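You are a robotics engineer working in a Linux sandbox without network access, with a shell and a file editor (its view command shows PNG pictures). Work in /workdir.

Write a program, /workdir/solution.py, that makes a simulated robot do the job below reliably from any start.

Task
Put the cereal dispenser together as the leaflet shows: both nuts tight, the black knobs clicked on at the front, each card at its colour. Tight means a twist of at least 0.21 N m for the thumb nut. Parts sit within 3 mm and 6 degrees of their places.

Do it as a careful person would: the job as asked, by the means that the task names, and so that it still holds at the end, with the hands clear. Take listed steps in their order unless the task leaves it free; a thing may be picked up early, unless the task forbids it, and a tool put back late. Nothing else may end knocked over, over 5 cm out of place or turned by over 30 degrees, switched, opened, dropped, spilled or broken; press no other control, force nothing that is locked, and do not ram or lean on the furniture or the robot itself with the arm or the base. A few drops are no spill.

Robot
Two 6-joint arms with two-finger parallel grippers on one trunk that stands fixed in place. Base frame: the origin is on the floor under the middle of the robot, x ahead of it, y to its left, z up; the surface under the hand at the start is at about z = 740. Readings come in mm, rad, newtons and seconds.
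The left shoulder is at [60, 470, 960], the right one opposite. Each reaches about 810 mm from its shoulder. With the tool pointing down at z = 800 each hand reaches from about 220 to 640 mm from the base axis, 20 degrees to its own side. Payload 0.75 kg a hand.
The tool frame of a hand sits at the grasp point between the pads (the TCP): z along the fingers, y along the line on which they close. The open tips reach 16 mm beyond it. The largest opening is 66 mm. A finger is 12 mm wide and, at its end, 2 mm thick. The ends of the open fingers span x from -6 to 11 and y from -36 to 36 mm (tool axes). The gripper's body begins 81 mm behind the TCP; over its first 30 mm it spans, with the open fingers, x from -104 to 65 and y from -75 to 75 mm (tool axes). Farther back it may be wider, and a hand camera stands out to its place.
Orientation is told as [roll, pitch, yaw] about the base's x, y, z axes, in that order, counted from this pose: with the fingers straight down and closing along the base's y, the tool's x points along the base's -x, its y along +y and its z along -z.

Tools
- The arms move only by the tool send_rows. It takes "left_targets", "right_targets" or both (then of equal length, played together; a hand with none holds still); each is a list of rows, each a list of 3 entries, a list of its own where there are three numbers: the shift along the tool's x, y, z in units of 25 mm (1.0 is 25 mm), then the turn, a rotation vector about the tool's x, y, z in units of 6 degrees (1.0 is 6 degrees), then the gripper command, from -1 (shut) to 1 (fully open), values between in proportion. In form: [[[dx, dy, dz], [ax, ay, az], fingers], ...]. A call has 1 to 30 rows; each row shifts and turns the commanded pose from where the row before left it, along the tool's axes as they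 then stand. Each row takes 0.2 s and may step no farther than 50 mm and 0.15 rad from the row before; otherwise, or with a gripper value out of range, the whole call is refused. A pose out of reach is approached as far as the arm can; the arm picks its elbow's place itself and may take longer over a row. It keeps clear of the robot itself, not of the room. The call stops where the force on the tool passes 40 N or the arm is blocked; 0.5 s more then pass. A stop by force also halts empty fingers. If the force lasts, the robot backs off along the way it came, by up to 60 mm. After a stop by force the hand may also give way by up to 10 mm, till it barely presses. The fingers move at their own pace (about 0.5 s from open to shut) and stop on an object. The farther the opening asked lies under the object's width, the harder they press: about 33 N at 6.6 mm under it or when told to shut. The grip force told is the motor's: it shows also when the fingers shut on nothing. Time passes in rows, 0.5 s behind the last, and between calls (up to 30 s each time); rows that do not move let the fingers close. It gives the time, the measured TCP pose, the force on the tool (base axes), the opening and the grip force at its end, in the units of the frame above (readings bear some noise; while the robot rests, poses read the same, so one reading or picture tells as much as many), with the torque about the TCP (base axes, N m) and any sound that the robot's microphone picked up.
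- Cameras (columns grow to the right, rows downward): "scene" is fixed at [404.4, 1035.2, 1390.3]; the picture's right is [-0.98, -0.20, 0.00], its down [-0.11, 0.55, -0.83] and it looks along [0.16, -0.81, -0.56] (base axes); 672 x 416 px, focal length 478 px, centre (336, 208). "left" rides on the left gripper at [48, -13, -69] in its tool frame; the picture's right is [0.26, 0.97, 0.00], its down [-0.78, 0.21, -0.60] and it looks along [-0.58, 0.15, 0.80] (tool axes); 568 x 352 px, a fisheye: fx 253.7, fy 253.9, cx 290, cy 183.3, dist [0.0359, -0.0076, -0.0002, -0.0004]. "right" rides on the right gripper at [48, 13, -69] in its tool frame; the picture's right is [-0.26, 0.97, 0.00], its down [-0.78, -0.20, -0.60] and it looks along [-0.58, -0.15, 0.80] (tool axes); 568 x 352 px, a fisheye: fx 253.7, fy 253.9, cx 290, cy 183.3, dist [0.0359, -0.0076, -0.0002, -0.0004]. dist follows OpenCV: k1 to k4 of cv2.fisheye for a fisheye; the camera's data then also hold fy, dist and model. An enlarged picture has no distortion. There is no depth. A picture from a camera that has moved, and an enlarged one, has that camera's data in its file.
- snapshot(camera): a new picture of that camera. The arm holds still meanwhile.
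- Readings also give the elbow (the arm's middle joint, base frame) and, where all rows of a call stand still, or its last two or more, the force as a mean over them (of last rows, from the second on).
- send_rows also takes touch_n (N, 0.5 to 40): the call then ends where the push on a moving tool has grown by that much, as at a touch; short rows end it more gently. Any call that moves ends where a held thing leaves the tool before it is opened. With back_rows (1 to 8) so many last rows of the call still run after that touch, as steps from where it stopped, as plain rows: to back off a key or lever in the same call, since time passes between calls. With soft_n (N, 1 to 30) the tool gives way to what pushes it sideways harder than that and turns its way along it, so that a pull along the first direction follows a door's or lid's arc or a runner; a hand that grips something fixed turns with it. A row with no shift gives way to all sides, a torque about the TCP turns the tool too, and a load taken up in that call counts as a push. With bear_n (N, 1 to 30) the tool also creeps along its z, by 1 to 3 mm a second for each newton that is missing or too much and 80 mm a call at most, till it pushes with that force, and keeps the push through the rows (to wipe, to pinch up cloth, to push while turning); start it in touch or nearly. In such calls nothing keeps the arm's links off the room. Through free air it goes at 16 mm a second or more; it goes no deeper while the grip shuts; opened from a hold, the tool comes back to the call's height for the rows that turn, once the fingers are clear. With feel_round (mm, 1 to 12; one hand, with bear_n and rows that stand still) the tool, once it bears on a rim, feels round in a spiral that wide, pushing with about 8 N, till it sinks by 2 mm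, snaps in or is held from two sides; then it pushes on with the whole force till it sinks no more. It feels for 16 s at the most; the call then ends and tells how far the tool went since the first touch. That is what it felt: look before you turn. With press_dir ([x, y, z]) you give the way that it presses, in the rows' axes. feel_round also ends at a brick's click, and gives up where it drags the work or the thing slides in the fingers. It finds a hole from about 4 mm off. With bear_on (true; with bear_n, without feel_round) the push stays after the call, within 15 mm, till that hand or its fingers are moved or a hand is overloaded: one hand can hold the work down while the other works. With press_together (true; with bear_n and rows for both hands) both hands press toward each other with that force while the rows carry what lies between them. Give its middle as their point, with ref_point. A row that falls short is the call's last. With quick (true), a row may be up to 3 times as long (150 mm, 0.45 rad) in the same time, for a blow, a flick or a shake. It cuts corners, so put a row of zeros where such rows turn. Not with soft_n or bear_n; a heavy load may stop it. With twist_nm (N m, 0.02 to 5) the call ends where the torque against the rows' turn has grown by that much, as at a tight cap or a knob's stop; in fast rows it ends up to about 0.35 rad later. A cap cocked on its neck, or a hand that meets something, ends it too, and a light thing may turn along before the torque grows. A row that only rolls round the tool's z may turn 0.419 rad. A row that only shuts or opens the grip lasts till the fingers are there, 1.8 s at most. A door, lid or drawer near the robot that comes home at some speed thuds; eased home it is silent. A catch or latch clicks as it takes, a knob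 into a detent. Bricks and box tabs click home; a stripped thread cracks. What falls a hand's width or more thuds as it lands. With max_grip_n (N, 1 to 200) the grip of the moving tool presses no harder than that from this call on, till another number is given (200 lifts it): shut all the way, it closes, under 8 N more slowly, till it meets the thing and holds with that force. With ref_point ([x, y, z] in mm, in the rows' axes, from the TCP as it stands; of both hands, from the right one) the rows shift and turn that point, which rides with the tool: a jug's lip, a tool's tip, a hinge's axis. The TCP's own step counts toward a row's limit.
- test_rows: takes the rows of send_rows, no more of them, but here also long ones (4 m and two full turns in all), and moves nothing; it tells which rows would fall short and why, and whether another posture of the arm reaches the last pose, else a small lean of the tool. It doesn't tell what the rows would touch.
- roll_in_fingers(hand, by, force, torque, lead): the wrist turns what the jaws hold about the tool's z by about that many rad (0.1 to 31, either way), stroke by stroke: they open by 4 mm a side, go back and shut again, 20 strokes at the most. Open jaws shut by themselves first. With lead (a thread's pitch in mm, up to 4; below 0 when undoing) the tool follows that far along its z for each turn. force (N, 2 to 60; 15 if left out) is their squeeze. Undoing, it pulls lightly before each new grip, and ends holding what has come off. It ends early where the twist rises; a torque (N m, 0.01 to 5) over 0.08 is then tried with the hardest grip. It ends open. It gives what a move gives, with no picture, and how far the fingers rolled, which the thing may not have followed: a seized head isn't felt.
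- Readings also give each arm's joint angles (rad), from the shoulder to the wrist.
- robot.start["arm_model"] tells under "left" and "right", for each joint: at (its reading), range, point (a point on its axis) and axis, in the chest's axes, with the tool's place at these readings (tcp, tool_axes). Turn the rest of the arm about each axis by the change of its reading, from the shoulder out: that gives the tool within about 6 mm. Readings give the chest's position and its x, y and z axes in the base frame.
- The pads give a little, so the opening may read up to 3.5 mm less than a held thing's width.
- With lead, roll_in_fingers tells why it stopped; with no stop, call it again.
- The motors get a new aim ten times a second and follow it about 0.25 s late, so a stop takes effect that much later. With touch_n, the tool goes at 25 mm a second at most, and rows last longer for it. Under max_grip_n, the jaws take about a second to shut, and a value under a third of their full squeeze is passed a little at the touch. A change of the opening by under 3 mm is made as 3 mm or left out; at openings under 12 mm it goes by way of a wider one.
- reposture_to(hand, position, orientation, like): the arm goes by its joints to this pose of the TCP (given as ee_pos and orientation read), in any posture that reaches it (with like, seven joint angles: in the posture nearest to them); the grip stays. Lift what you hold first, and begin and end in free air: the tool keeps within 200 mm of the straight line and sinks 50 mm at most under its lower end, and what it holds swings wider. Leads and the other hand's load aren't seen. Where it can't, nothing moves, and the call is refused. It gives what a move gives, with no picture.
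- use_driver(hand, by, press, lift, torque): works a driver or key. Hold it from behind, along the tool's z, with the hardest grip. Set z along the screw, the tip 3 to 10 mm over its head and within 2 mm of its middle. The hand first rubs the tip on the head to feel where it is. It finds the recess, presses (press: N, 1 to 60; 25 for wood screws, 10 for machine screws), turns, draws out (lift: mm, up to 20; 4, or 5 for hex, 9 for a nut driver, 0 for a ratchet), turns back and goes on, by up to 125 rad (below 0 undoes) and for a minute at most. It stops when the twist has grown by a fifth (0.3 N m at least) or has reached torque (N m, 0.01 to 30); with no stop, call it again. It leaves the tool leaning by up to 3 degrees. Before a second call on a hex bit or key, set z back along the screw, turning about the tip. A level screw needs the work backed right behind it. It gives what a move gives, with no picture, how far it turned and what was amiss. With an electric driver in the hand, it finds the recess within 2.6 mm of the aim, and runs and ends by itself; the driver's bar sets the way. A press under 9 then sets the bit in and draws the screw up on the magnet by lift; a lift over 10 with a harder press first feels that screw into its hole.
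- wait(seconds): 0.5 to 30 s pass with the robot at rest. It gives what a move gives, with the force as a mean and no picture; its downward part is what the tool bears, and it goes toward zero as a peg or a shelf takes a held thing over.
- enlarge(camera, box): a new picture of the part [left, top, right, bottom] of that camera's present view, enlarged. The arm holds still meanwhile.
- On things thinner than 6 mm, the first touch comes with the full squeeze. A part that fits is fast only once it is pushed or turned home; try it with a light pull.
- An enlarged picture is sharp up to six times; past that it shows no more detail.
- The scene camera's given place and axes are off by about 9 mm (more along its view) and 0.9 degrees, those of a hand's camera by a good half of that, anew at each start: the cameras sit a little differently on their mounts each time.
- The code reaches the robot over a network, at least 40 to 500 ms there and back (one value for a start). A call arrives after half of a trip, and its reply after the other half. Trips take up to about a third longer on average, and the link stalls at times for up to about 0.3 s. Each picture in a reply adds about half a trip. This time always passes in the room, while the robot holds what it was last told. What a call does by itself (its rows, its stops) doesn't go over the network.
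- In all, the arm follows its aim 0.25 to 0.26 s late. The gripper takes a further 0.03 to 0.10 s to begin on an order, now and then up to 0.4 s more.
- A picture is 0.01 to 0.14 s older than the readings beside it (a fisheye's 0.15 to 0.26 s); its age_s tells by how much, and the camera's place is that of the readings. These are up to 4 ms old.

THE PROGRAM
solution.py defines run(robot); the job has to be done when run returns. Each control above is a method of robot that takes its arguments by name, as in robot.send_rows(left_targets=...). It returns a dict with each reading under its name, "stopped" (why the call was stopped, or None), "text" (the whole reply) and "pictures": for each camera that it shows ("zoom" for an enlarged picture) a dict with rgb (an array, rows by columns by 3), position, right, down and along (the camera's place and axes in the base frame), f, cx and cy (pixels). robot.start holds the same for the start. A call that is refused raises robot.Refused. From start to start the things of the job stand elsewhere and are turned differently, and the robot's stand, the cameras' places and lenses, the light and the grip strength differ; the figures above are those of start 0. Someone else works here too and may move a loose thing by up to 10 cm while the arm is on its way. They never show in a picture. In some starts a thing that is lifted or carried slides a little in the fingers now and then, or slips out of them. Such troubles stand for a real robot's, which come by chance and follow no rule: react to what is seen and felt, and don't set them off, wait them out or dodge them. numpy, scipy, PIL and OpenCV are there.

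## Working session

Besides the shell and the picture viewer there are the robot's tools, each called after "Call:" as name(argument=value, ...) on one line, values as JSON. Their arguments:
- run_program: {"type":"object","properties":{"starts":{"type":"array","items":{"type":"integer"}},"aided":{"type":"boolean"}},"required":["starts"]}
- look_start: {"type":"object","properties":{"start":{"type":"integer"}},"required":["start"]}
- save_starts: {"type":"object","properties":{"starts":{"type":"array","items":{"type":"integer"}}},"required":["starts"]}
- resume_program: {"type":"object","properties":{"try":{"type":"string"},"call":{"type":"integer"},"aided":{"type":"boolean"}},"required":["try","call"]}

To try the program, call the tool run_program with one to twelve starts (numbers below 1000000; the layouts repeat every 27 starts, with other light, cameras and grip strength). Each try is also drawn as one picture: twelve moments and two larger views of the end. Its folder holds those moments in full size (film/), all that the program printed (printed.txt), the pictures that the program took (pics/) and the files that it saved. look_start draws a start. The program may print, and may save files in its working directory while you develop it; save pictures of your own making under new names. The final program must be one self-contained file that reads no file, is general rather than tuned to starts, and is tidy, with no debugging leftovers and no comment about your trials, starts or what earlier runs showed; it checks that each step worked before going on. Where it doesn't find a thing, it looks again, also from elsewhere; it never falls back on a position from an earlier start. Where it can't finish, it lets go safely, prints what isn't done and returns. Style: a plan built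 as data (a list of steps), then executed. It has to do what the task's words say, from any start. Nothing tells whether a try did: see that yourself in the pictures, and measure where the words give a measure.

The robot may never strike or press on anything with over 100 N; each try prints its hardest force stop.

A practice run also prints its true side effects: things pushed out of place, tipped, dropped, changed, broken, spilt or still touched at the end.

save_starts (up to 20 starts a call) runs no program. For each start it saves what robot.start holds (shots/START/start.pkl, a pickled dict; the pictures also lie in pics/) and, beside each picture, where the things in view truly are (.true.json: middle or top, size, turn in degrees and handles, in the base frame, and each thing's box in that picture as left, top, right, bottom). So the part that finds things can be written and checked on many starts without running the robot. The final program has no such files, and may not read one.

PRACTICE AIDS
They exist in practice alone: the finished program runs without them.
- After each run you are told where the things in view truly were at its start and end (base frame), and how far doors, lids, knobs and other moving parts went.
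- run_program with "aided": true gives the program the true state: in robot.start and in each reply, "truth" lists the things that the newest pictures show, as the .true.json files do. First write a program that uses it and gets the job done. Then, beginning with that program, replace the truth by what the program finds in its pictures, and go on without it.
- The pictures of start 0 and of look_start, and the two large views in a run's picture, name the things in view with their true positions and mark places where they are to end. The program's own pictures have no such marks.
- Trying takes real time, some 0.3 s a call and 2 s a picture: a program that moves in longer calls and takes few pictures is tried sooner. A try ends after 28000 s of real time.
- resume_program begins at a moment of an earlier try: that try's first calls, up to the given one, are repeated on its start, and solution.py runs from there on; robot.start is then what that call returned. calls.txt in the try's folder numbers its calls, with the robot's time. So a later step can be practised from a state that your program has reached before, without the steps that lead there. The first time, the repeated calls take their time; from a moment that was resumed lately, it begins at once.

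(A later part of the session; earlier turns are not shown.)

```bash
cd /workdir && cat src/c_parts.py src/n_steps.py
```

```text
# ------------------------------------------------------------------------------------------------
# The kit. Each part's frame lies under its middle as it rests on the table; -y is its front.
# ------------------------------------------------------------------------------------------------

STATION, POST, AXIS = 58.0, 125.2, 20.0     # the stand's two stations and posts, and their y
POST_TOP, STUD_TOP, SLOT = 105.0, 132.8, -54.0
BRIDGE_TOP = POST_TOP + 12
CHUTE_FOOT = BRIDGE_TOP - 24
THREAD, PITCH = 7.5, 1.25       # how far over the bridge a nut meets its thread, and what a turn takes it down
PADDLES = 9.35      # the y of the paddles' middle on their wheel
SOCKET = 14.5       # how far a knob slips onto its shaft before it has to be pressed
FORWARD, HUB = np.array([0.0, 1.0, 0.0]), np.array([0.0, 0.0, 20.0])       # a wheel's axis, and a point on it


def stand_shape():
    s = Shape()
    s.loop(rect(143, 64.9, 0))
    s.loop(rect(143, 17.3, 19.8, 0, -47.6))
    s.line((-143, 64.9, 13.8), (143, 64.9, 13.8))
    s.loop(rect(101.4, 29.2, 13.8, 0, AXIS), True)
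    s.loop(rect(101.4, 29.2, 6.6, 0, AXIS))
    s.outline += list(zip(rect(143, 65, 13), np.roll(rect(143, 65, 13), -1, 0)))
    s.block(-143, 143, -64.9, 64.9, 0, 6.6)
    s.frame(143, 64.9, [(0, 101.4, AXIS, 29.2)], 0, 13.8)
    s.block(-143, 143, -64.9, -30.3, 0, 19.8)
    for k in (-1, 1):
        s.line((k * 143, -30.3, 13.8), (k * 143, 64.9, 13.8))
        s.line((k * 143, 64.9, 0), (k * 143, 64.9, 13.8))
        s.line((k * 143, -64.9, 0), (k * 143, -64.9, 19.8))
        s.loop(rect(28.6, 2.3, 19.8, k * STATION, SLOT))
        s.loop(np.array([(k * STATION + x * 28.2, -65.3, z) for x, z in ((-1, 5.4), (1, 5.4), (1, 16.3), (-1, 16.3))]))
        for r, low, high, top in ((8.9, 13.8, POST_TOP, 8.9), (3.7, POST_TOP, STUD_TOP, 3.0)):
            s.rod((k * POST, AXIS, low), (k * POST, AXIS, high), r)
            s.ring((k * POST, AXIS, high), top)
        s.ring((k * POST, AXIS, 13.8), 8.9)
    return s


def pan_shape():
    s = Shape()
    for outline in (True, False):       # the rim's inner edge counts twice: the outer one shows only against the dark
        s.loop(rect(98.5, 26.4, 17.9), outline)
    s.loop(rect(99.7, 27.8, 18))
    s.loop(rect(99.8, 28, 2))
    s.loop(rect(97.6, 24.6, 4.1))
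    s.frame(99.8, 28, [(0, 98.9, 0, 26.8)], 0.5, 17.5)
    return s


def bridge_shape():
    s = Shape()
    for half, x in (((141, 29.5), 0), ((23, 23), -STATION), ((23, 23), STATION)):
        low, high = rect(*half, 0.3, x), rect(*half, 11.7, x)
        s.loop(high, True)
        s.loop(low)
        s.sides(low, high)
    for k in (-1, 1):
        s.ring((k * POST, 0, 11.7), 4.3)
    s.frame(141, 29.5, [(k * STATION, 23, 0, 23) for k in (-1, 1)], 0.3, 11.7)
    return s


def box_shape(hx, hy, height):
    s = Shape()
    low, high = rect(hx, hy, 0), rect(hx, hy, height)
    s.loop(high, True)
    s.loop(low)
    s.sides(low, high)
    s.solid(low, high)
    return s


def full_rack_shape():
    s = box_shape(40, 42, 16)
    for k in (-1, 1):
        low, high = rect(28, 2, 16, 0, k * 24), rect(28, 2, 47, 0, k * 24)
        s.loop(high, True)
        s.loop(low)
        s.sides(low, high)
        s.solid(low, high)
    return s


def nut_shape():
    s = Shape()
    for r, low, high in ((8.6, 0, 4.8), (14.05, 4.8, 14.8)):
        s.rod((0, 0, low), (0, 0, high), r)
        s.ring((0, 0, low), r)
    s.ring((0, 0, 14.8), 14.05, outline=True)
    s.ring((0, 0, 14.8), 4.2, outline=True)
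    return s


def chute_shape():
    s = Shape()
    for k in (-1, 1):
        for r in (29, 26):
            top = [((k * r, -r, 84), (k * r, r, 84))] + [((m * 5.5, k * r, 84), (m * r, k * r, 84)) for m in (-1, 1)]
            slot = [((m * 5.5, k * r, 84), (m * 5.5, k * r, 50)) for m in (-1, 1)]
            slot.append(((-5.5, k * r, 50), (5.5, k * r, 50)))
            s.edges += top + slot
            s.outline += top
            s.marks += slot + [((k * r, -4, 84), (k * r, 4, 84))]
        s.block(k * 26, k * 29, -29, 29, 24, 84)
        s.block(-29, 29, k * 26, k * 29, 24, 50)
        for m in (-1, 1):
            s.block(m * 5.5, m * 29, k * 26, k * 29, 24, 84)
            s.line((m * 5.5, k * 26, 84), (m * 5.5, k * 29, 84))
    s.loop(rect(28.8, 28.8, 24))
    s.loop(rect(29, 29, 27.8))
    s.loop(rect(20.2, 20.2, 0))
    s.sides(rect(29, 29, 24), rect(29, 29, 84))
    s.solid(rect(20.2, 20.2, 0), rect(22.5, 22.5, 12), rect(22.5, 22.5, 24))
    s.block(-29, 29, -29, 29, 24, 28)
    return s


def wheel_shape():
    s = Shape()
    for a, b in ((-40.5, -14.5), (33.2, 40.5)):
        s.rod((0, a, 20), (0, b, 20), 5)
    for y in (-40.5, 40.5):
        s.ring((0, y, 20), 4.6, FORWARD)
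    for k in range(6):
        T = pose((0, 0, 20), ry(k * math.pi / 3))
        faces = [apply(T, [(5, -14.5, t), (22.4, -14.5, t), (22.4, 33.2, t), (5, 33.2, t)]) for t in (-1.3, 1.3)]
        for face in faces:
            s.sides(face[:-1], face[1:])
        s.solid(*faces, apply(T, [(0, -14.5, 0), (0, 33.2, 0)]))
    for k in (-1, 1):
        corners = [(k * 5, -14.5, 20), (k * 22.4, -14.5, 20), (k * 22.4, 33.2, 20), (k * 5, 33.2, 20)]
        s.outline += list(zip(corners, corners[1:]))
        s.outline += [((k * 5, -40, 20), (k * 5, -14.5, 20)), ((k * 11.2, -14.5, 39), (k * 11.2, 33.2, 39))]
        s.marks += [((k * 4.8, -40, 21.5), (k * 4.8, -24, 21.5)), ((k * 3.5, -40.5, 23.5), (0, -40.5, 24.8))]
    return s


def knob_shape():
    s = Shape()
    s.rod((0, 0, 0), (0, 0, 20.5), 16.2)
    s.ring((0, 0, 20.5), 16.2, outline=True)
    s.ring((0, 0, 0), 16.2)
    s.ring((0, 0, 22), 14.9)
    return s


def hopper_shape():
    s = Shape(clear=True)
    for half, z, outline in ((48, 98, True), (45, 98, True), (32.4, 0, True), (26.3, 10, True), (29.3, 10, False)):
        s.loop(rect(half, half, z), outline)
    s.sides(rect(47.2, 47.2, 45), rect(47.2, 47.2, 98))
    s.sides(rect(29.2, 29.2, 11.3), rect(47.2, 47.2, 45))
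    s.sides(rect(31.6, 31.6, 0), rect(31.6, 31.6, 11.3))
    s.frame(48, 48, [(0, 45, 0, 45)], 45, 98)
    s.solid(rect(32.4, 32.4, 0), rect(32.4, 32.4, 12), rect(48, 48, 45))
    return s


def lid_shape():
    s = Shape()
    s.loop(rect(50, 50, 10.9), True)
    s.loop(rect(50, 50, 7.7))
    s.loop(rect(43.5, 43.5, 0))
    s.block(-50, 50, -50, 50, 7.7, 10.9)
    s.block(-43.5, 43.5, -43.5, 43.5, 0, 7.7)
    for r, low, high in ((7.9, 10.9, 18.7), (11.8, 18.7, 31.6)):
        s.rod((0, 0, low), (0, 0, high), r)
        s.ring((0, 0, low), r)
    s.ring((0, 0, 31.6), 11.8, outline=True)
    return s


def leaflet_shape():
    s = Shape()
    low, high = np.array([(-210.4, 0, 2), (210.4, 0, 2)]), np.array([(-210.4, 157, 253), (210.4, 157, 253)])
    s.loop(np.vstack([low, high[::-1]]))
    s.outline += [tuple(low), tuple(high)]
    steps = [low + (high - low) * k / 6 for k in range(7)]
    for a, b in zip(steps, steps[1:]):
        s.solid(a, b, a * [1, 1, 0], b * [1, 1, 0])
    return s


@dataclass(eq=False)
class Kind:
    name: str
    shape: Shape
    period: float       # the turn about its upright after which it looks the same; 0 if it is round
    count: int
    plain: float = 1.0  # how plainly its edges show

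    def variants(self, T):
        """The poses that the thing can't be told apart in."""
        turns = round(2 * math.pi / self.period) if self.period else 1
        return [T @ pose(R=rz(k * self.period)) for k in range(turns)]

    def footprint(self, T):
        (x0, y0, _), (x1, y1, _) = self.shape.bounds
        corners = circle((0, 0, 0), x1, n=8) if not self.period else [(x0, y0, 0), (x1, y0, 0), (x1, y1, 0), (x0, y1, 0)]
        return apply(T, corners)[:, :2]


STAND = Kind("stand", stand_shape(), 2 * math.pi, 1)
BRIDGE = Kind("bridge", bridge_shape(), math.pi, 1)
PAN = Kind("pan", pan_shape(), math.pi, 1)
FULL_RACK = Kind("rack", full_rack_shape(), math.pi, 1)
RACK = Kind("rack", box_shape(40, 42, 16), math.pi, 1)
CARD = Kind("card", box_shape(27.9, 1.85, 42), 2 * math.pi, 2)
NUT = Kind("nut", nut_shape(), 0, 2)
CHUTE = Kind("chute", chute_shape(), math.pi, 2)
WHEEL = Kind("wheel", wheel_shape(), 2 * math.pi, 2)
KNOB = Kind("knob", knob_shape(), 0, 2)
HOPPER = Kind("hopper", hopper_shape(), math.pi / 2, 2, 0.65)
LID = Kind("lid", lid_shape(), math.pi / 2, 2)
LEAFLET = Kind("leaflet", leaflet_shape(), 2 * math.pi, 1)
KIT = STAND, BRIDGE, PAN, LID, CHUTE, FULL_RACK, WHEEL, HOPPER, KNOB, NUT
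# ------------------------------------------------------------------------------------------------
# The steps, and the plan.
# ------------------------------------------------------------------------------------------------

LEFT, RIGHT, MIDDLE = -1, 1, 0


def seated(w, kind, side):
    """The part of this kind that is in its place on this side of the stand."""
    stand = w.of(STAND)[0]
    return stand if kind is STAND else next(
        (thing for thing in w.of(kind) if thing.done and (kind.count == 1 or apply(inv(stand.T), thing.middle)[0] * side > 0)), None)


def seat_for(w, kind, side):
    """Where a part belongs. It is told in the axes of the stand, from the part that it sits on."""
    on, where, *sizes = {
        PAN: (STAND, (0, AXIS, 7), 7, 1.0, 1.2),
        CARD: (STAND, (side * STATION, SLOT, 8), 12, 0.5),
        BRIDGE: (STAND, (0, AXIS, POST_TOP), STUD_TOP - POST_TOP, 0.6),
        NUT: (STAND, (side * POST, AXIS, BRIDGE_TOP + THREAD), STUD_TOP - BRIDGE_TOP - THREAD, 0.1),
        CHUTE: (BRIDGE, (side * STATION, 0, CHUTE_FOOT - POST_TOP), 24, 0.5),
        WHEEL: (CHUTE, (0, -PADDLES, 35), 49, 1.5, 10.0),
        KNOB: (CHUTE, (0, -PADDLES - SHAFT / 2 + SOCKET, 55), SOCKET, 0.5),
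        HOPPER: (CHUTE, (0, 0, 76), 8, 0.5),
        LID: (HOPPER, (0, 0, 98 - 7.7), 7.7, 1.5),
    }[kind]
    base = seated(w, on, side)
    turn = round(yaw_of(inv(base.T) @ w.of(STAND)[0].T) / (math.pi / 2)) * math.pi / 2
    return Seat(base, pose(R=rz(turn)) @ pose(where, rx(math.pi / 2 * (kind is KNOB))), *sizes)


def next_part(w, kind):
    """The part of this kind to fit next, and its seat: in the order and on the sides that are easiest on the whole."""
    parts = sorted((thing for thing in w.of(kind) if not thing.done), key=lambda thing: thing.parent is None)
    seats = [seat_for(w, kind, side) for side in ((LEFT, RIGHT) if kind.count > 1 else (MIDDLE,)) if not seated(w, kind, side)]
    if len(parts) == 1:
        return parts[0], seats[0]
    ways = {thing: holds(w, thing)[:120] for thing in parts}

    def effort(thing, seat):
        direct = [way[0] for way in seating_ways(w, thing, ways[thing], seat)]
        return min(direct + [9 + norm(thing.middle - seat.T[:3, 3]) / 500])

    def in_all(order, places):
        with supposing(order[0], places[0].T):
            second = effort(order[1], places[1])
        return effort(order[0], places[0]) + second

    orders = [parts] if parts[0].parent else [parts, parts[::-1]]
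    order, places = min(itertools.product(orders, [seats, seats[::-1]]), key=lambda choice: in_all(*choice))
    return order[0], places[0]


def fit_part(w, kind):
    insert(w, *fetch(w, *next_part(w, kind)))


def fit_knob(w):
    knob, seat = next_part(w, KNOB)
    clear_behind(w, seat)
    click_on(w, *fetch(w, knob, seat))


def tighten_nut(w, side):
    print(f"A thumb nut is tight with {tighten(w, seated(w, NUT, side)):.2f} N m.")


def shades(w, things, points):
    """The colours at these points of each thing, on a scale that brightness shifts evenly."""
    middle = np.mean([apply(thing.T, spot).mean(0) for thing, spot in zip(things, points)], 0)
    views = [zoom(w, None, middle, 110)]
    for arm in sorted(w.arms, key=lambda arm: norm(arm.shoulder - middle)):
        if not arm.held and watch(w, arm, middle):
            views = observe(w, list(dict.fromkeys(things)), middle, 100, [arm, None])[1]
            break
    for view in filter(None, views):
        colours = [w.recall(view).colour(apply(thing.T, spot), thing.body, w.bodies([thing])) for thing, spot in zip(things, points)]
        if all(colour is not None for colour in colours):
            note("colours", things[0].kind.name, view_name(w, view), *colours)  #dbg
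            return np.log(np.array(colours) + 22)
    raise Trouble(f"the colours on the {things[0].kind.name} were not seen")


def match_cards(w):
    """Learn on which side of the stand each card belongs, from its colour and those of the labels."""
    across = np.linspace(-25, 25, 13)
    face = np.array(list(itertools.product(across, (-2.1, 2.1), (26, 30, 34, 38))))
    label = np.array(list(itertools.product(across, (-65.3,), (7.5, 9, 11, 13, 14.5))))
    cards = shades(w, w.of(CARD), [face, face])
    labels = shades(w, w.of(STAND) * 2, [label + (side * STATION, 0, 0) for side in (LEFT, RIGHT)])
    differences = [pair[0] - pair[1] - 0.7 * (pair[0] - pair[1]).mean() for pair in (cards, labels)]
    note("card differences", *differences)  #dbg
    w.cards = dict(zip((LEFT, RIGHT), w.of(CARD)[::1 if differences[0] @ differences[1] > 0 else -1]))


def fit_card(w, side):
    insert(w, *fetch(w, w.cards[side], seat_for(w, CARD, side)))


def clear_hands(w):
    for arm in sorted(w.arms, key=lambda arm: -arm.T[2, 3]):
        travel(w, arm, parked(arm))


def look_over(w):
    """With the hands away, see that the parts which show are still in their places."""
    clear_hands(w)
    stand = w.of(STAND)[0]
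    parts = [thing for thing in w.riding(stand) if thing.kind in (BRIDGE, LID)]
    w.loosen(stand, ON_TABLE[0], 0.4 * ON_TABLE[1])
    for thing in parts:
        w.loosen(thing, 1.0, 1.0)
    cameras = [None] + [arm for arm in w.arms if watch(w, arm, stand.middle + 120 * UP)]
    matches = observe(w, [stand, *parts], stand.middle + 90 * UP, 190, cameras)[0][1:]
    note("last look", np.round(matches, 2), *[(offset(t, t.seat) * [1, 1, 1, 57, 57, 57]).round(1) for t in parts])  #dbg
    clear_hands(w)
    for thing, match in zip(parts, matches):
        if match < SEEN or not is_seated(thing, thing.seat):
            raise Trouble(f"the {thing.kind.name} was not seen in its place")


def recover(w, trouble):
    """Get the hands out of whatever went wrong, and find again what has slipped out of them."""
    for arm in w.arms:
        arm.rest()
        thing = arm.held
        if thing and holding(arm, thing.grip):
            if not isinstance(trouble, Moved):
                thing.failed += ((arm, thing.grip),)
            continue
        arm.held = None
        if arm.opening < 1:
            arm.grip(min(WIDE, arm.width + 16))
        if thing:
            w.rest(thing, thing.T, 3, 3).missing = True
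    for thing in w.things:
        if thing.missing:
            find_again(w, thing, thing.middle)


@dataclass
class Step:
    name: str
    action: object
    details: tuple = ()


def both(name, action):
    return [Step(f"{word} {name}", action, (side,)) for word, side in (("left", LEFT), ("right", RIGHT))]


def two(name, action, *details):
    return [Step(f"{word} {name}", action, details) for word in ("first", "second")]


PLAN = [
    Step("finding the parts", survey),
    Step("stand within reach", bring_stand),
    Step("crumb pan in its recess", fit_part, (PAN,)),
    Step("telling the cards' colours", match_cards),
    *both("card in its slot", fit_card),
    Step("bridge on the posts", fit_part, (BRIDGE,)),
    *two("thumb nut on its stud", fit_part, NUT),
    *both("thumb nut tight", tighten_nut),
    *two("chute in the bridge", fit_part, CHUTE),
    *two("wheel in its chute", fit_part, WHEEL),
    *two("knob clicked on", fit_knob),
    *two("hopper on its chute", fit_part, HOPPER),
    *two("lid on its hopper", fit_part, LID),
    Step("last look, with the hands clear", look_over),
]


def perform(w, step):
    """Do a step, trying again after trouble. Tells whether it is done."""
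    last = None
    for _ in range(8):
        try:
            if last:
                recover(w, last)
            step.action(w, *step.details)
            return True
        except (Trouble, w.robot.Refused) as trouble:
            print(f"{step.name}: {trouble}")
            last = trouble
            note("TROUBLE", step.name, trouble)  #dbg
    return False


def give_up(w):
    """Let go of things safely, and take the hands away."""
    for action in (empty_hands, clear_hands):
        perform(w, Step("letting go", action))


def run(robot):
    w = World(robot)
    for k, step in enumerate(PLAN):
        if not perform(w, step):
            give_up(w)
            print("Not done: " + "; ".join(step.name for step in PLAN[k:]))
            return
    print("The cereal dispenser is put together.")
```

```bash
cd /workdir && cat src/e_arm.py src/k_stand.py
```

```text
# ------------------------------------------------------------------------------------------------
# One arm: its kinematics with calibrated errors, its hand's shape, and moves that allow for friction.
# ------------------------------------------------------------------------------------------------

DOWN = np.diag([-1.0, 1.0, -1.0])
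UPPER_ARM, FOREARM, WRIST = np.array([59.55, 0.0, 300.0]), 300.0, 199.7
LOWEST = np.array([-2.0, -1.6, 0.39, -3.01, 0.16, -3.01])
HIGHEST = np.array([2.0, 1.215, 2.95, 3.01, 2.18, 3.01])
SPARE = np.array([0.0, 0.01, 0.11, 0.06, 0.05, 0.06])       # what plans leave of that range for corrections
WIDE = 66.0
# Standard deviations of an arm's errors: the joints' zeros, the shoulder's pose, the tool's pose, and
# what the joints stray beyond that from one posture to the next.
STRAY = np.array([0.7, 1.0, 1.0, 2.0, 2.0, 2.0]) * 1e-3
SCATTER = np.array([0.9, 0.0, 4.5, 1.5, 2.5, 1.5]) * 1e-3     # of the joints about their aims
ARM_DOUBT = np.r_[np.array([1, 1, 1, 3.5, 3.5, 3.5]) * DEG, [2.0] * 3, [0.3 * DEG] * 3,
                  [1.0] * 3, [0.25 * DEG] * 3, STRAY]


def aimed(yaw, tilt=0.0):
    """The tool's axes: fingers down, then leaning by tilt in the direction yaw, camera trailing."""
    return rz(yaw) @ ry(-tilt) @ DOWN


def finger_point(side, width, x, z, out=0.0):
    return np.array([x, side * (width / 2 + 0.3 + 0.0962 * (16 - z) + out), z])


def finger_edges(width):
    """The straight edges of both fingers that the hand's camera sees, in the tool's frame."""
    s = Shape(clear=True)
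    for k in (-1, 1):
        at = functools.partial(finger_point, k, width)
        s.line(at(7.5, 16, 1.4), at(18.3, -39.6, 20.5))
        s.line(at(7.5, 16), at(18.3, -39.6))
        s.sides([at(7.5, 16), at(-2.5, 16), at(1.15, -2), at(1.15, -2)],
                [at(-2.5, 16), at(-27.3, -53.6), at(-17.1, -53.6), at(9.8, -45.6)])
    return s


@functools.lru_cache(None)
def jaws_shape(width):
    """The solids of the fingers, in the tool's frame."""
    s = Shape()
    for k in (-1, 1):
        tip, waist, root = (16, -2.5, 7.5, 1.6), (-40, -22.5, 18.4, 21), (-81, -30, 24, 22)
        for rings in ((tip, waist), (waist, (-50, -26, 27, 22), root)):
            s.solid([finger_point(k, width, x, z, out) for z, *xs, thick in rings for x in xs for out in (0, thick)])
    return s


@functools.lru_cache(None)
def palm_shape(sign):
    """The solids of the hand's body and its cameras, in the tool's frame."""
    s = Shape()
    s.block(-25, 25, -78, 78, -112, -81)
    s.block(-32, 32, -32, 32, -225, -112)
    s.block(-104, -30, -24, 24, -150, -81)
    s.block(34, 66, 13 * sign - 17, 13 * sign + 17, -125, -64)
    return s


def link_shapes():
    column, upper, fore = Shape(), Shape(), Shape()
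    column.block(-75, 75, -75, 75, -130, 45)
    upper.block(-35, 35, -55, 55, 0, 330)
    upper.block(-35, 95, -55, 55, 265, 335)
    fore.block(-32, 32, -50, 50, -30, 200)
    fore.block(-30, 30, -42, 42, 200, 325)
    return column, upper, fore


LINKS = link_shapes()


class Frame:
    """A pose that is given in its parent's frame, and that pictures correct."""
    size = 6

    def __init__(self):
        self.parent, self.local = None, np.eye(4)

    @property
    def T(self):
        return self.local if self.parent is None else self.parent.T @ self.local

    def slopes(self, pivot):
        return carry(self.T, pivot)

    def nudge(self, by):
        self.local = self.local @ motion(by, np.zeros(3))


class Arm(Frame):
    size = len(ARM_DOUBT)
    snaps = 0       # how many have been heard in its moves

    def __init__(self, robot, side):
        super().__init__()
        self.robot, self.side = robot, side
        self.sign = 1 if side == "right" else -1
        self.shoulder = np.array([60.0, -470.0 * self.sign, 960.0])
        self.errors = np.zeros(self.size)
        self.nudge(0.0)
        self.camera, self.held, self.lost = Frame(), None, False
        self.read(robot.start)
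        self.opening, self.looked_from = min(WIDE, self.width), self.q
        self.command, self.aim, self.goal = self.reading, self.q, self.q
        self.way, self.edges = np.zeros(6), np.zeros((2, 6))

    @property
    def T(self):
        return self.tool(self.q)

    def nudge(self, by):
        self.errors = self.errors + by
        self.zeros = self.errors[:6] + self.errors[18:]
        self.base, self.tip = motion(self.errors[6:12], self.shoulder), motion(self.errors[12:18], np.zeros(3))

    def read(self, reply):
        roll, pitch, yaw = reply[f"{self.side}_orientation"]
        self.reading = pose(reply[f"{self.side}_ee_pos"], rz(yaw) @ ry(pitch) @ rx(roll) @ DOWN)
        coarse = np.delete(np.array(reply[f"{self.side}_joint angles"], float), 2)
        T, points, axes = self.links(coarse)
        J = np.cross(axes, T[:3, 3] - np.array(points))
        self.q = coarse + J @ np.linalg.solve(J.T @ J + 170 ** 2 * np.eye(3), (self.reading - T)[:3, 3])
        self.width = reply[f"{self.side}_gripper_width"]
        self.squeeze = reply[f"{self.side}_grasp_force"]
        self.force = np.array(reply[f"{self.side}_ft_force"])
        self.torque = np.array(reply[f"{self.side}_torque"])
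        self.snaps += any(sound in str(reply.get("heard")) for sound in ("snap", "click"))
        self.reply = reply  #dbg
        return reply

    def lose_aim(self):
        """After a stop, the robot goes on from about where the tool is."""
        self.way, self.edges, self.lost = np.zeros(6), np.zeros((2, 6)), True
        self.aim, self.goal, self.command = self.q, self.q, self.reading

    def links(self, q):
        """The frames at the shoulder, elbow, wrist and tool, and the six axes, without errors."""
        turn = rz(self.sign * q[0])
        elbow = self.shoulder + turn @ ry(q[1]) @ UPPER_ARM
        fore = turn @ ry(q[1] + q[2])
        wrist = elbow + fore[:, 2] * FOREARM
        rolled = fore @ rz(self.sign * q[3])
        R = rolled @ ry(q[4]) @ rz(self.sign * q[5])
        axes = [self.sign * UP, turn[:, 1], turn[:, 1], self.sign * fore[:, 2], rolled[:, 1], self.sign * R[:, 2]]
        return pose(wrist + R[:, 2] * WRIST, R), [self.shoulder, self.shoulder, elbow, wrist, wrist, wrist], axes

    def tool(self, q):
        """Where the tool truly is at these joint readings."""
        return self.base @ self.links(q + self.zeros)[0] @ self.tip

    def bodies(self, q, width):
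        """The solids of the jaws, the palm and the links, as (shape, pose)."""
        q = q + self.zeros
        T, points, _ = self.links(q)
        turn = rz(self.sign * q[0])
        poses = pose(points[0], turn), pose(points[0], turn @ ry(q[1])), pose(points[2], turn @ ry(q[1] + q[2]))
        T = self.base @ T @ self.tip
        return [(jaws_shape(2 * round(width / 2)), T), (palm_shape(self.sign), T), *zip(LINKS, poses)]

    def slopes(self, pivot):
        """How the tool moves about the pivot with each of the errors; the first six are the joints."""
        T, points, axes = self.links(self.q + self.zeros)
        joints = np.vstack([np.cross(axes, pivot - np.array(points)).T, np.array(axes).T])
        return np.hstack([joints, carry(pose(self.shoulder), pivot), carry(T, pivot), joints])

    def solve(self, T, spare=0.0):
        """The joint readings at which the tool truly is at T, or None."""
        T = inv(self.base) @ T @ inv(self.tip)
        x, y, z = T[:3, 3] - T[:3, 2] * WRIST - self.shoulder
        upper, crook = norm(UPPER_ARM), math.atan2(UPPER_ARM[0], UPPER_ARM[2])
        c = (x * x + y * y + z * z - upper ** 2 - FOREARM ** 2) / (2 * upper * FOREARM)
        if abs(c) >= 1:
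            return None
        bend, turn = math.acos(c), math.atan2(y, x)
        lean = math.atan2(math.hypot(x, y), z) - math.atan2(FOREARM * math.sin(bend), upper + FOREARM * c)
        M = (rz(turn) @ ry(lean + bend)).T @ T[:3, :3]
        q = np.array([self.sign * turn, lean - crook, bend + crook, self.sign * math.atan2(M[1, 2], M[0, 2]),
                      math.acos(min(1, max(-1, M[2, 2]))), self.sign * math.atan2(M[2, 1], -M[2, 0])])
        q -= self.zeros
        return q if np.all(q >= LOWEST + spare) and np.all(q <= HIGHEST - spare) else None

    def line(self, q, T, step=12.0):
        """Joint readings along the straight line from the tool's pose at q to T, or None."""
        start = self.tool(q)
        length, turn = apart(start, T)
        count = max(1, math.ceil(max(length, 120 * turn) / step))
        path = [q] + [self.solve(blend(start, T, k / count)) for k in range(1, count + 1)]
        if any(p is None for p in path) or np.abs(np.diff(path, axis=0)).max() > 0.6:
            return None
        return path[1:]

    def lead(self, q, way):
        """How far each joint's command has to lead it while it moves that way."""
        out = norm((self.links(q)[1][3] - self.shoulder)[:2])
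        band = np.array([0.003, 0.004 + 3.4e-5 * out, 0.009, 0.004, 0.005, 0.003])
        learnt = np.where(way > 0, self.edges[1], np.where(way < 0, self.edges[0], self.edges.mean(0)))
        return np.array([0, -5.3e-5 * out, -0.004, 0, 0, 0]) + way * band + learnt

    def rows(self, aims, opening):
        """Rows that take the commanded pose through these joint aims."""
        rows = []
        for aim in aims:
            start, end = self.command, self.links(aim)[0]
            length, turn = apart(start, end)
            count = max(1, math.ceil(max(length / 49, turn / 0.148)))
            for k in range(1, count + 1):
                T = blend(start, end, k / count)
                D = inv(self.command) @ T
                rows.append([list(D[:3, 3] / 25), list(rotvec(D[:3, :3]) / (6 * DEG)), opening / 33 - 1])
                self.command = T
        self.aim, self.opening = aims[-1], opening
        return rows

    def send(self, rows, **options):
        for first in range(0, len(rows), 30):
            reply = self.read(self.robot.send_rows(**{f"{self.side}_targets": rows[first:first + 30]}, **options))
            stopped = reply["stopped"] or ("out of reach" in reply["text"] and "a row fell short")
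            if stopped:
                self.lose_aim()
                return stopped
        return None

    def paced(self, path, speed):
        """The path in rows of 0.2 s at this speed (mm/s), with a gentle start and end."""
        fine = np.vstack([np.linspace(a, b, 2 + int(np.abs(b - a).max() / 0.05))[1:] for a, b in zip(path, path[1:])])
        fine = np.vstack([path[:1], fine])
        poses = [self.links(q)[0] for q in fine]
        steps = [max(length, 330 * turn) + 1e-9 for length, turn in map(apart, poses, poses[1:])]
        along = np.r_[0, np.cumsum(np.maximum(steps, 220 * np.abs(np.diff(fine, axis=0)).max(1)))]
        marks, left, step = [], along[-1], min(3.0, speed / 5)
        while left > 0:
            marks.append(left)
            left -= min(step, max(12.0, left / 2))
            step = min(2.2 * step, speed / 5)
        return [np.array([np.interp(m, along, joint) for joint in fine.T]) for m in marks[::-1]]

    def follow(self, path, speed=220.0, opening=None, learn=True, start=None, **options):
        """Move through these joint readings. Tells why the robot stopped short, or None."""
        start = last = self.q if start is None else start
        self.goal, aims = path[-1], []
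        for q in self.paced(np.array([start, *path]), speed):
            moves = np.abs(q - last) > 0.0009
            self.way = np.where(moves, np.sign(q - last), self.way)
            last = np.where(moves, q, last)
            aims.append(q + self.lead(q, self.way))
        stopped = self.send(self.rows(aims + aims[-1:] * 2, self.opening if opening is None else opening), **options)
        if learn and not stopped:
            miss = np.clip(path[-1] - self.q, -0.02, 0.02)
            far = np.abs(self.q - start).max() > 0.12
            for row, way in enumerate((-1, 1)):
                self.edges[row] += miss * np.where(self.way == way, 0.5, 0.45 if far else 0.2)
        return stopped

    def settle(self, T, tolerance=1.0, point=(0, 0, 16), tries=5):
        """Correct the last move till the point (tool axes) is where it would be with the tool at T."""
        q = self.solve(T)
        for left in range(tries, -1, -1):
            now = self.T
            miss = apply(now, point) - apply(T, point)
            miss = max(norm(miss[:2]), abs(miss[2]) / 2.5, 60 * apart(now, T)[1])
            if miss < tolerance or not left or q is None or self.follow([q], 60):
                return miss

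    def jog(self, steps, learn=True):
        """Turn some joints by these steps in one row, while friction holds the others."""
        self.goal, self.way = self.q + steps, np.sign(steps)
        stopped = self.send(self.rows([self.goal + self.lead(self.goal, self.way)] * 3, self.opening))
        if learn and not stopped:
            self.edges += np.clip(self.goal - self.q, -0.01, 0.01) * np.where(self.way == [[1], [-1]], 0.15, 0.35)
        return stopped

    def lower(self, by, learn=False):
        """Lower the hand by its shoulder joint alone, which keeps it on a known arc."""
        return self.jog(np.eye(6)[1] * by / norm((self.T[:3, 3] - self.shoulder)[:2]), learn)

    def poise(self, T, point, radius, tolerance=0.45, tries=6):
        """Trim the joints till lowering by a few mm would take the point (tool axes) to where it is at T."""
        weights = np.array([1, 1, 1, 30, 30, radius])
        choices = [np.array(c) for c in itertools.product((0, 1), (1,), *[(0, 1)] * 4)]
        for left in range(tries, -1, -1):
            pivot = apply(self.T, point)
            J, miss = weights[:, None] * self.slopes(pivot)[:, :6], weights * twist_of(T @ inv(self.T), pivot)
            options = [np.linalg.lstsq(J * c, miss, rcond=1e-9)[0] * c for c in choices]
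            misses = norm(options @ J.T - miss, axis=1)
            steps = options[np.argmin(np.hypot(misses, 0.4 * norm(choices * SCATTER * norm(J[:2], axis=0), axis=1)))]
            steps = options[0] if misses[0] < tolerance or not left else steps
            height = -steps[1] * J[2, 1]
            steps[1] = 0 if 2 < height < 8 else (height - 4.5) / -J[2, 1]
            note("poise", round(misses[0], 2), round(height, 1), (1000 * steps).round(), level=2)  #dbg
            if not left or not steps.any() or self.jog(steps):
                return misses[0]

    def roll(self, by, step, **options):
        """Turn the tool about its own z, in rows of at most this step."""
        count = math.ceil(abs(by) / step + 1e-6)
        self.command, self.aim = self.command @ pose(R=rz(by)), self.aim + [0, 0, 0, 0, 0, self.sign * by]
        return self.send([[[0, 0, 0], [0, 0, by / count / (6 * DEG)], self.opening / 33 - 1]] * count, **options)

    def grip(self, opening, **options):
        self.send(self.rows([self.aim], opening), **options)
        return self.width

    def rest(self, seconds=0.5):
        return self.read(self.robot.wait(seconds=seconds))

    def restate(self):
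        """Tell the robot anew where the hand, free in the air, is to be, so that the command is known."""
        self.lose_aim()
        self.aim = self.q + self.lead(self.q, self.way)
        self.command = self.links(self.aim)[0]
        angles = list(Rotation.from_matrix(self.command[:3, :3] @ DOWN).as_euler("xyz"))
        self.read(self.robot.reposture_to(hand=self.side, position=list(self.command[:3, 3]), orientation=angles,
                                          like=list(np.insert(self.q, 2, 0.0))))
        self.lost = False
# ------------------------------------------------------------------------------------------------
# Bringing the stand within reach of both hands. It is too heavy to lift, so it is drawn by its posts.
# ------------------------------------------------------------------------------------------------

HOME = np.array([430.0, 0.0, -math.pi / 2])      # x, y and yaw
HOME_PLAY = np.array([14.0, 18.0, 4 * DEG])
TRAIL = 230.0       # how far behind the drawn post the stand pivots


def post_of(states, k):
    """Where a post is, for stands at (x, y, yaw), as complex numbers."""
    return states[..., 0] + 1j * states[..., 1] + np.exp(1j * states[..., 2]) * (k * POST + 1j * AXIS)


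def trailing(states, k, goals, steps):
    """The stand's (x, y, yaw) while a post is drawn straight to each goal, and the angle to the pull at first."""
    start = post_of(states, k)[..., None]
    way, share = goals[..., None] - start, np.linspace(0, 1, steps)
    first = wrap(states[..., 2:] + (k < 0) * math.pi - np.angle(way))
    yaw = states[..., 2:] + 2 * np.arctan(np.tan(first / 2) * np.exp(-np.abs(way) * share / TRAIL)) - first
    centre = start + way * share - np.exp(1j * yaw) * (k * POST + 1j * AXIS)
    return np.stack([centre.real, centre.imag, yaw], -1), np.abs(first[..., 0])


def from_home(states):
    return np.abs(np.concatenate([states[..., :2] - HOME[:2], wrap(states[..., 2:] - HOME[2])], -1)) / HOME_PLAY


class Obstacles:
    """Which things, as bits, a stand at some (x, y, yaw) would come near. Bit 0 is for the table's edge."""
    GRID, TURNS = Grid(5.0), 60

    def __init__(self, w, stand, things):
        blank = np.zeros(self.GRID.size, np.int32)
        self.bits = np.array([self.GRID.paint(blank + 1, w.table, 0)] * self.TURNS)
        margins = [np.clip(gap(stand.footprint, thing.footprint) - 8, -4, 18) for thing in things]
        edges = [np.array(side) for side in zip(w.table, np.roll(w.table, 1, 0))]
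        nearby = [(edge, -30, 1) for edge in edges] + [(t.footprint, m, 2 << k) for k, (t, m) in enumerate(zip(things, margins))]
        for turn, bits in enumerate(self.bits):
            for polygon, margin, bit in nearby:
                corners = rect(143 + margin, 65 + margin, 0) @ rz(turn * math.pi / self.TURNS).T
                bits |= self.GRID.paint(blank.copy(), (polygon[:, None] + corners[:, :2]).reshape(-1, 2), bit)

    def __call__(self, states):
        cells = self.GRID.cells(states)
        return self.bits[np.rint(states[..., 2] / math.pi * self.TURNS).astype(int) % self.TURNS, cells[..., 0], cells[..., 1]]


def frees(w, stand, state, things):
    """Whether these things could be taken with the stand at this (x, y, yaw)."""
    with supposing(stand, on_table(*state)):
        return all(can_take(w, thing) for thing in things)


def plan_drags(w, stand, fixed, ruled_out, hemmed=()):
    """Drags that bring the stand home with little to clear away: (post, states on the way, things in the way), or None.

    The first frees the things that are hemmed in, and is unlike those ruled out, which are given as (post, last state)."""
    things = [thing for thing in w.things if thing is not stand and thing.parent is None]
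    obstacles = Obstacles(w, stand, things)
    barred, at_first = (1 + sum(2 << k for k, thing in enumerate(things) if thing in some) for some in (fixed, hemmed))
    shoulders = np.array([complex(*arm.shoulder[:2]) for arm in w.arms])
    steps = (np.array([50, 100, 170])[:, None] * np.exp(2j * math.pi * np.arange(16) / 16)).ravel()
    beside_home = (np.array([-8, 0, 25])[:, None] + 1j * np.array([0, -12, 12, -28, 28, -50, 50, -80, 80, -120, 120])).ravel()
    states, costs, plans = np.array([[*stand.T[:2, 3], yaw_of(stand.T)]]), np.zeros(1), [[]]
    met, best = obstacles(HOME[None]) & ~barred, (math.inf, None)
    for depth in range(9):
        options = []
        for k in (-1, 1):
            posts = post_of(states, k)[:, None]
            goals = np.hstack([posts + steps, posts * 0 + post_of(HOME, k) + beside_home])
            paths, angles = trailing(states[:, None], k, goals, 14)
            far = np.maximum(np.abs(goals[..., None] - shoulders), np.abs(posts[..., None] - shoulders)).min(-1)
            bits = np.bitwise_or.reduce(obstacles(paths[:, :, 1:]), axis=2)
            turns, lengths = np.abs(paths[:, :, -1, 2] - paths[:, :, 0, 2]), np.abs(goals - posts)
            good = (far < 705) & (bits & barred == 0) & (turns < 1.1) & (lengths > 8) & ((angles < 2.0) | (lengths < 40))
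            for post, state in ruled_out if depth == 0 else ():
                good &= (post != k) | (np.abs(np.angle((goals - posts) * np.conj(post_of(state, k) - posts))) > 0.6)
            if hemmed and depth == 0:
                good &= bits & at_first == 0
                good[good] = [frees(w, stand, path[-1], hemmed) for path in paths[good]]
            cost = costs[:, None] + 1 + lengths / 400 + np.maximum(0, far - 640) / 100 + np.maximum(0, angles - 1.7)
            options.append((np.nonzero(good)[0], np.full(good.sum(), k), paths[good], bits[good], cost[good]))
        source, post, paths, bits, cost = (np.concatenate(column) for column in zip(*options))
        ends, met_now = paths[:, -1], met[source] | bits
        total = cost + 2.0 * np.bitwise_count(met_now)
        miss = from_home(ends).max(1)
        left = sum(np.abs(post_of(ends, k) - post_of(HOME, k)) for k in (-1, 1)) / 150 + np.abs(wrap(ends[:, 2] - HOME[2]))
        order = np.argsort(total + np.where(miss < 0.75, 0.3 * miss, 1 + left))
        order = order[np.sort(np.unique(np.rint(ends[order] / [14, 14, 0.1]), axis=0, return_index=True)[1])][:300]
        plans = [plans[source[i]] + [(post[i], paths[i], bits[i])] for i in order]
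        states, costs, met = ends[order], cost[order], met_now[order]
        arrived = [(total[i] + 0.3 * miss[i], plan) for i, plan in zip(order, plans) if miss[i] < 0.75]
        best = min([best] + arrived, key=lambda option: option[0])
        if not len(order) or total[order].min() + 1 > best[0]:
            break
    return best[1] and [(k, path, [thing for i, thing in enumerate(things) if bits & (2 << i)]) for k, path, bits in best[1]]


def way_to_drag(w, stand, k, states, gone=()):
    """How a hand can draw the stand by a post through these (x, y, yaw), or some: (arm, grip, path), or None."""
    poses, options = [on_table(*state) for state in states], []
    rooms = {arm: Room(w, arm, gone=[stand, *gone], alone=True) for arm in w.arms}
    for cost, arm, grip in each_hold(w, stand, gone):
        if apply(grip.pose, PAD)[0] * k > 0:
            path = [arm.solve(shifted(T @ grip.pose, 2 * UP), SPARE) for T in poses]
            count = next((i for i, q in enumerate(path) if q is None or np.abs(q - path[max(0, i - 1)]).max() > 0.5
                          or (i % 2 and not rooms[arm].clear(q, grip.opening))), len(path))
            last = taking(arm, poses[count - 1], grip) if count > 3 else None
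            if last is not None:
                ends = [T @ grip.pose for T in (poses[0], poses[count - 1])]
                across = unit(ends[1][:3, 3] - ends[0][:3, 3]) @ ends[0][:3, 1]      # a pull along the fingers may slip
                options.append((cost + last + len(path) - count - 3 * abs(across), arm, grip, path[:count]))
    return cheapest(options)[0][1:] if options else None


def make_way(w, stand, k, states, swept):
    """Set aside a thing that keeps the hands from this drag. Tells whether that could be done."""
    for thing in loose_near(w, stand, 200):
        if way := way_to_drag(w, stand, k, states, [thing]):
            points = np.vstack([part for q in way[2] for part in Room(w, way[0]).points(q, WIDE)])
            if set_aside(w, thing, [*swept, points[points[:, 2] < TABLE + TALLEST + 10, :2]]):
                return True
    return False


def drag(w, stand, arm, grip, path):
    """Take hold of a post and draw the stand along the path."""
    make_room(w, arm, path[::3] + path[-1:])
    approach(w, arm, stand, grip)
    note("drag", arm.side, len(path), grip.tilt, arm.tool(path[0])[:2, 3].round(), arm.tool(path[-1])[:2, 3].round())  #dbg
    length = apart(arm.tool(path[0]), arm.tool(path[-1]))[0]
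    lag = np.zeros(3)
    for piece in np.array_split(path[1:], min(len(path) - 1, 1 + length // 30)) + [path[-1:]]:
        ahead = [arm.solve(shifted(arm.tool(q), lag)) for q in piece]
        if any(q is None for q in ahead) or arm.follow(ahead, 50, learn=False, start=arm.goal) or not holding(arm, grip):
            break
        lag = np.clip(lag + 0.8 * (arm.tool(piece[-1]) - arm.T)[:3, 3] * [1, 1, 0], -25, 25)
        note("  dragging", (twist_of(arm.T @ inv(arm.tool(piece[-1])), arm.T[:3, 3]) * [1, 1, 1, 57, 57, 57]).round(1), lag.round(), arm.force, arm.width)  #dbg
    slipped = 0.0 if holding(arm, grip) else 35.0
    arm.follow([arm.q], 30, learn=False, start=arm.goal)
    T = arm.T @ inv(grip.pose)
    T = blend(T, stand.T, min(0.7, slipped / (1 + apart(T, stand.T)[0])))
    arm.grip(grip.opening)
    note("  let go", (twist_of(arm.T @ inv(T @ grip.pose), arm.T[:3, 3]) * [1, 1, 1, 57, 57, 57]).round(1))  #dbg
    w.rest(stand, T, 6 + slipped / 3, 0.5)
    w.loosen(stand, 0, 5 * ON_TABLE[1], stand.T @ pose(apply(grip.pose, PAD) * [1, 1, 0]))
    slide(arm, shifted(arm.T, grip.lift * UP), 80, learn=False)
    if observe(w, [stand], stand.middle, 190, [None, arm], starts=64)[0][0] < 0.45:
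        find_again(w, stand, stand.middle)
    note("dragged to", stand.T[:2, 3], round(yaw_of(stand.T) / DEG, 1), "hand said", T[:2, 3], round(yaw_of(T) / DEG, 1))  #dbg


def bring_stand(w):
    stand = w.of(STAND)[0]
    fixed, stuck, ruled_out = w.of(LEAFLET) + w.of(RACK), [], []
    for _ in range(40):
        held = [arm.held for arm in w.arms if arm.held]
        if from_home(np.array([*stand.T[:2, 3], yaw_of(stand.T)])).max() < 1:
            return
        drags = plan_drags(w, stand, fixed + stuck, ruled_out) or plan_drags(w, stand, fixed, ruled_out, stuck)
        if not drags:
            raise Trouble("no way was found to bring the stand within reach")
        note("drags", *[(int(k), (path[-1] * [1, 1, 57]).round(), [t.kind.name for t in things]) for k, path, things in drags])  #dbg
        k, states, in_the_way = drags[0]
        swept = [[apply(on_table(*state), rect(143 + more, 65 + more, 0))[:, :2] for _, path, _ in drags for state in path[1:]]
                 for more in (15, 8)]
        if held or in_the_way:
            thing = max(held or in_the_way, key=lambda thing: thing.kind.shape.radius)
            if not (free_up(w, thing, swept[0]) and any(set_aside(w, thing, polygons) for polygons in swept)):
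                stuck.append(thing)
        elif way := way_to_drag(w, stand, k, states):
            drag(w, stand, *way)
            stuck, ruled_out = [thing for thing in stuck if not can_take(w, thing)], []
        elif not make_way(w, stand, k, states, swept[0]):
            ruled_out.append((k, states[-1]))
    raise Trouble("the stand didn't get to its place")
```

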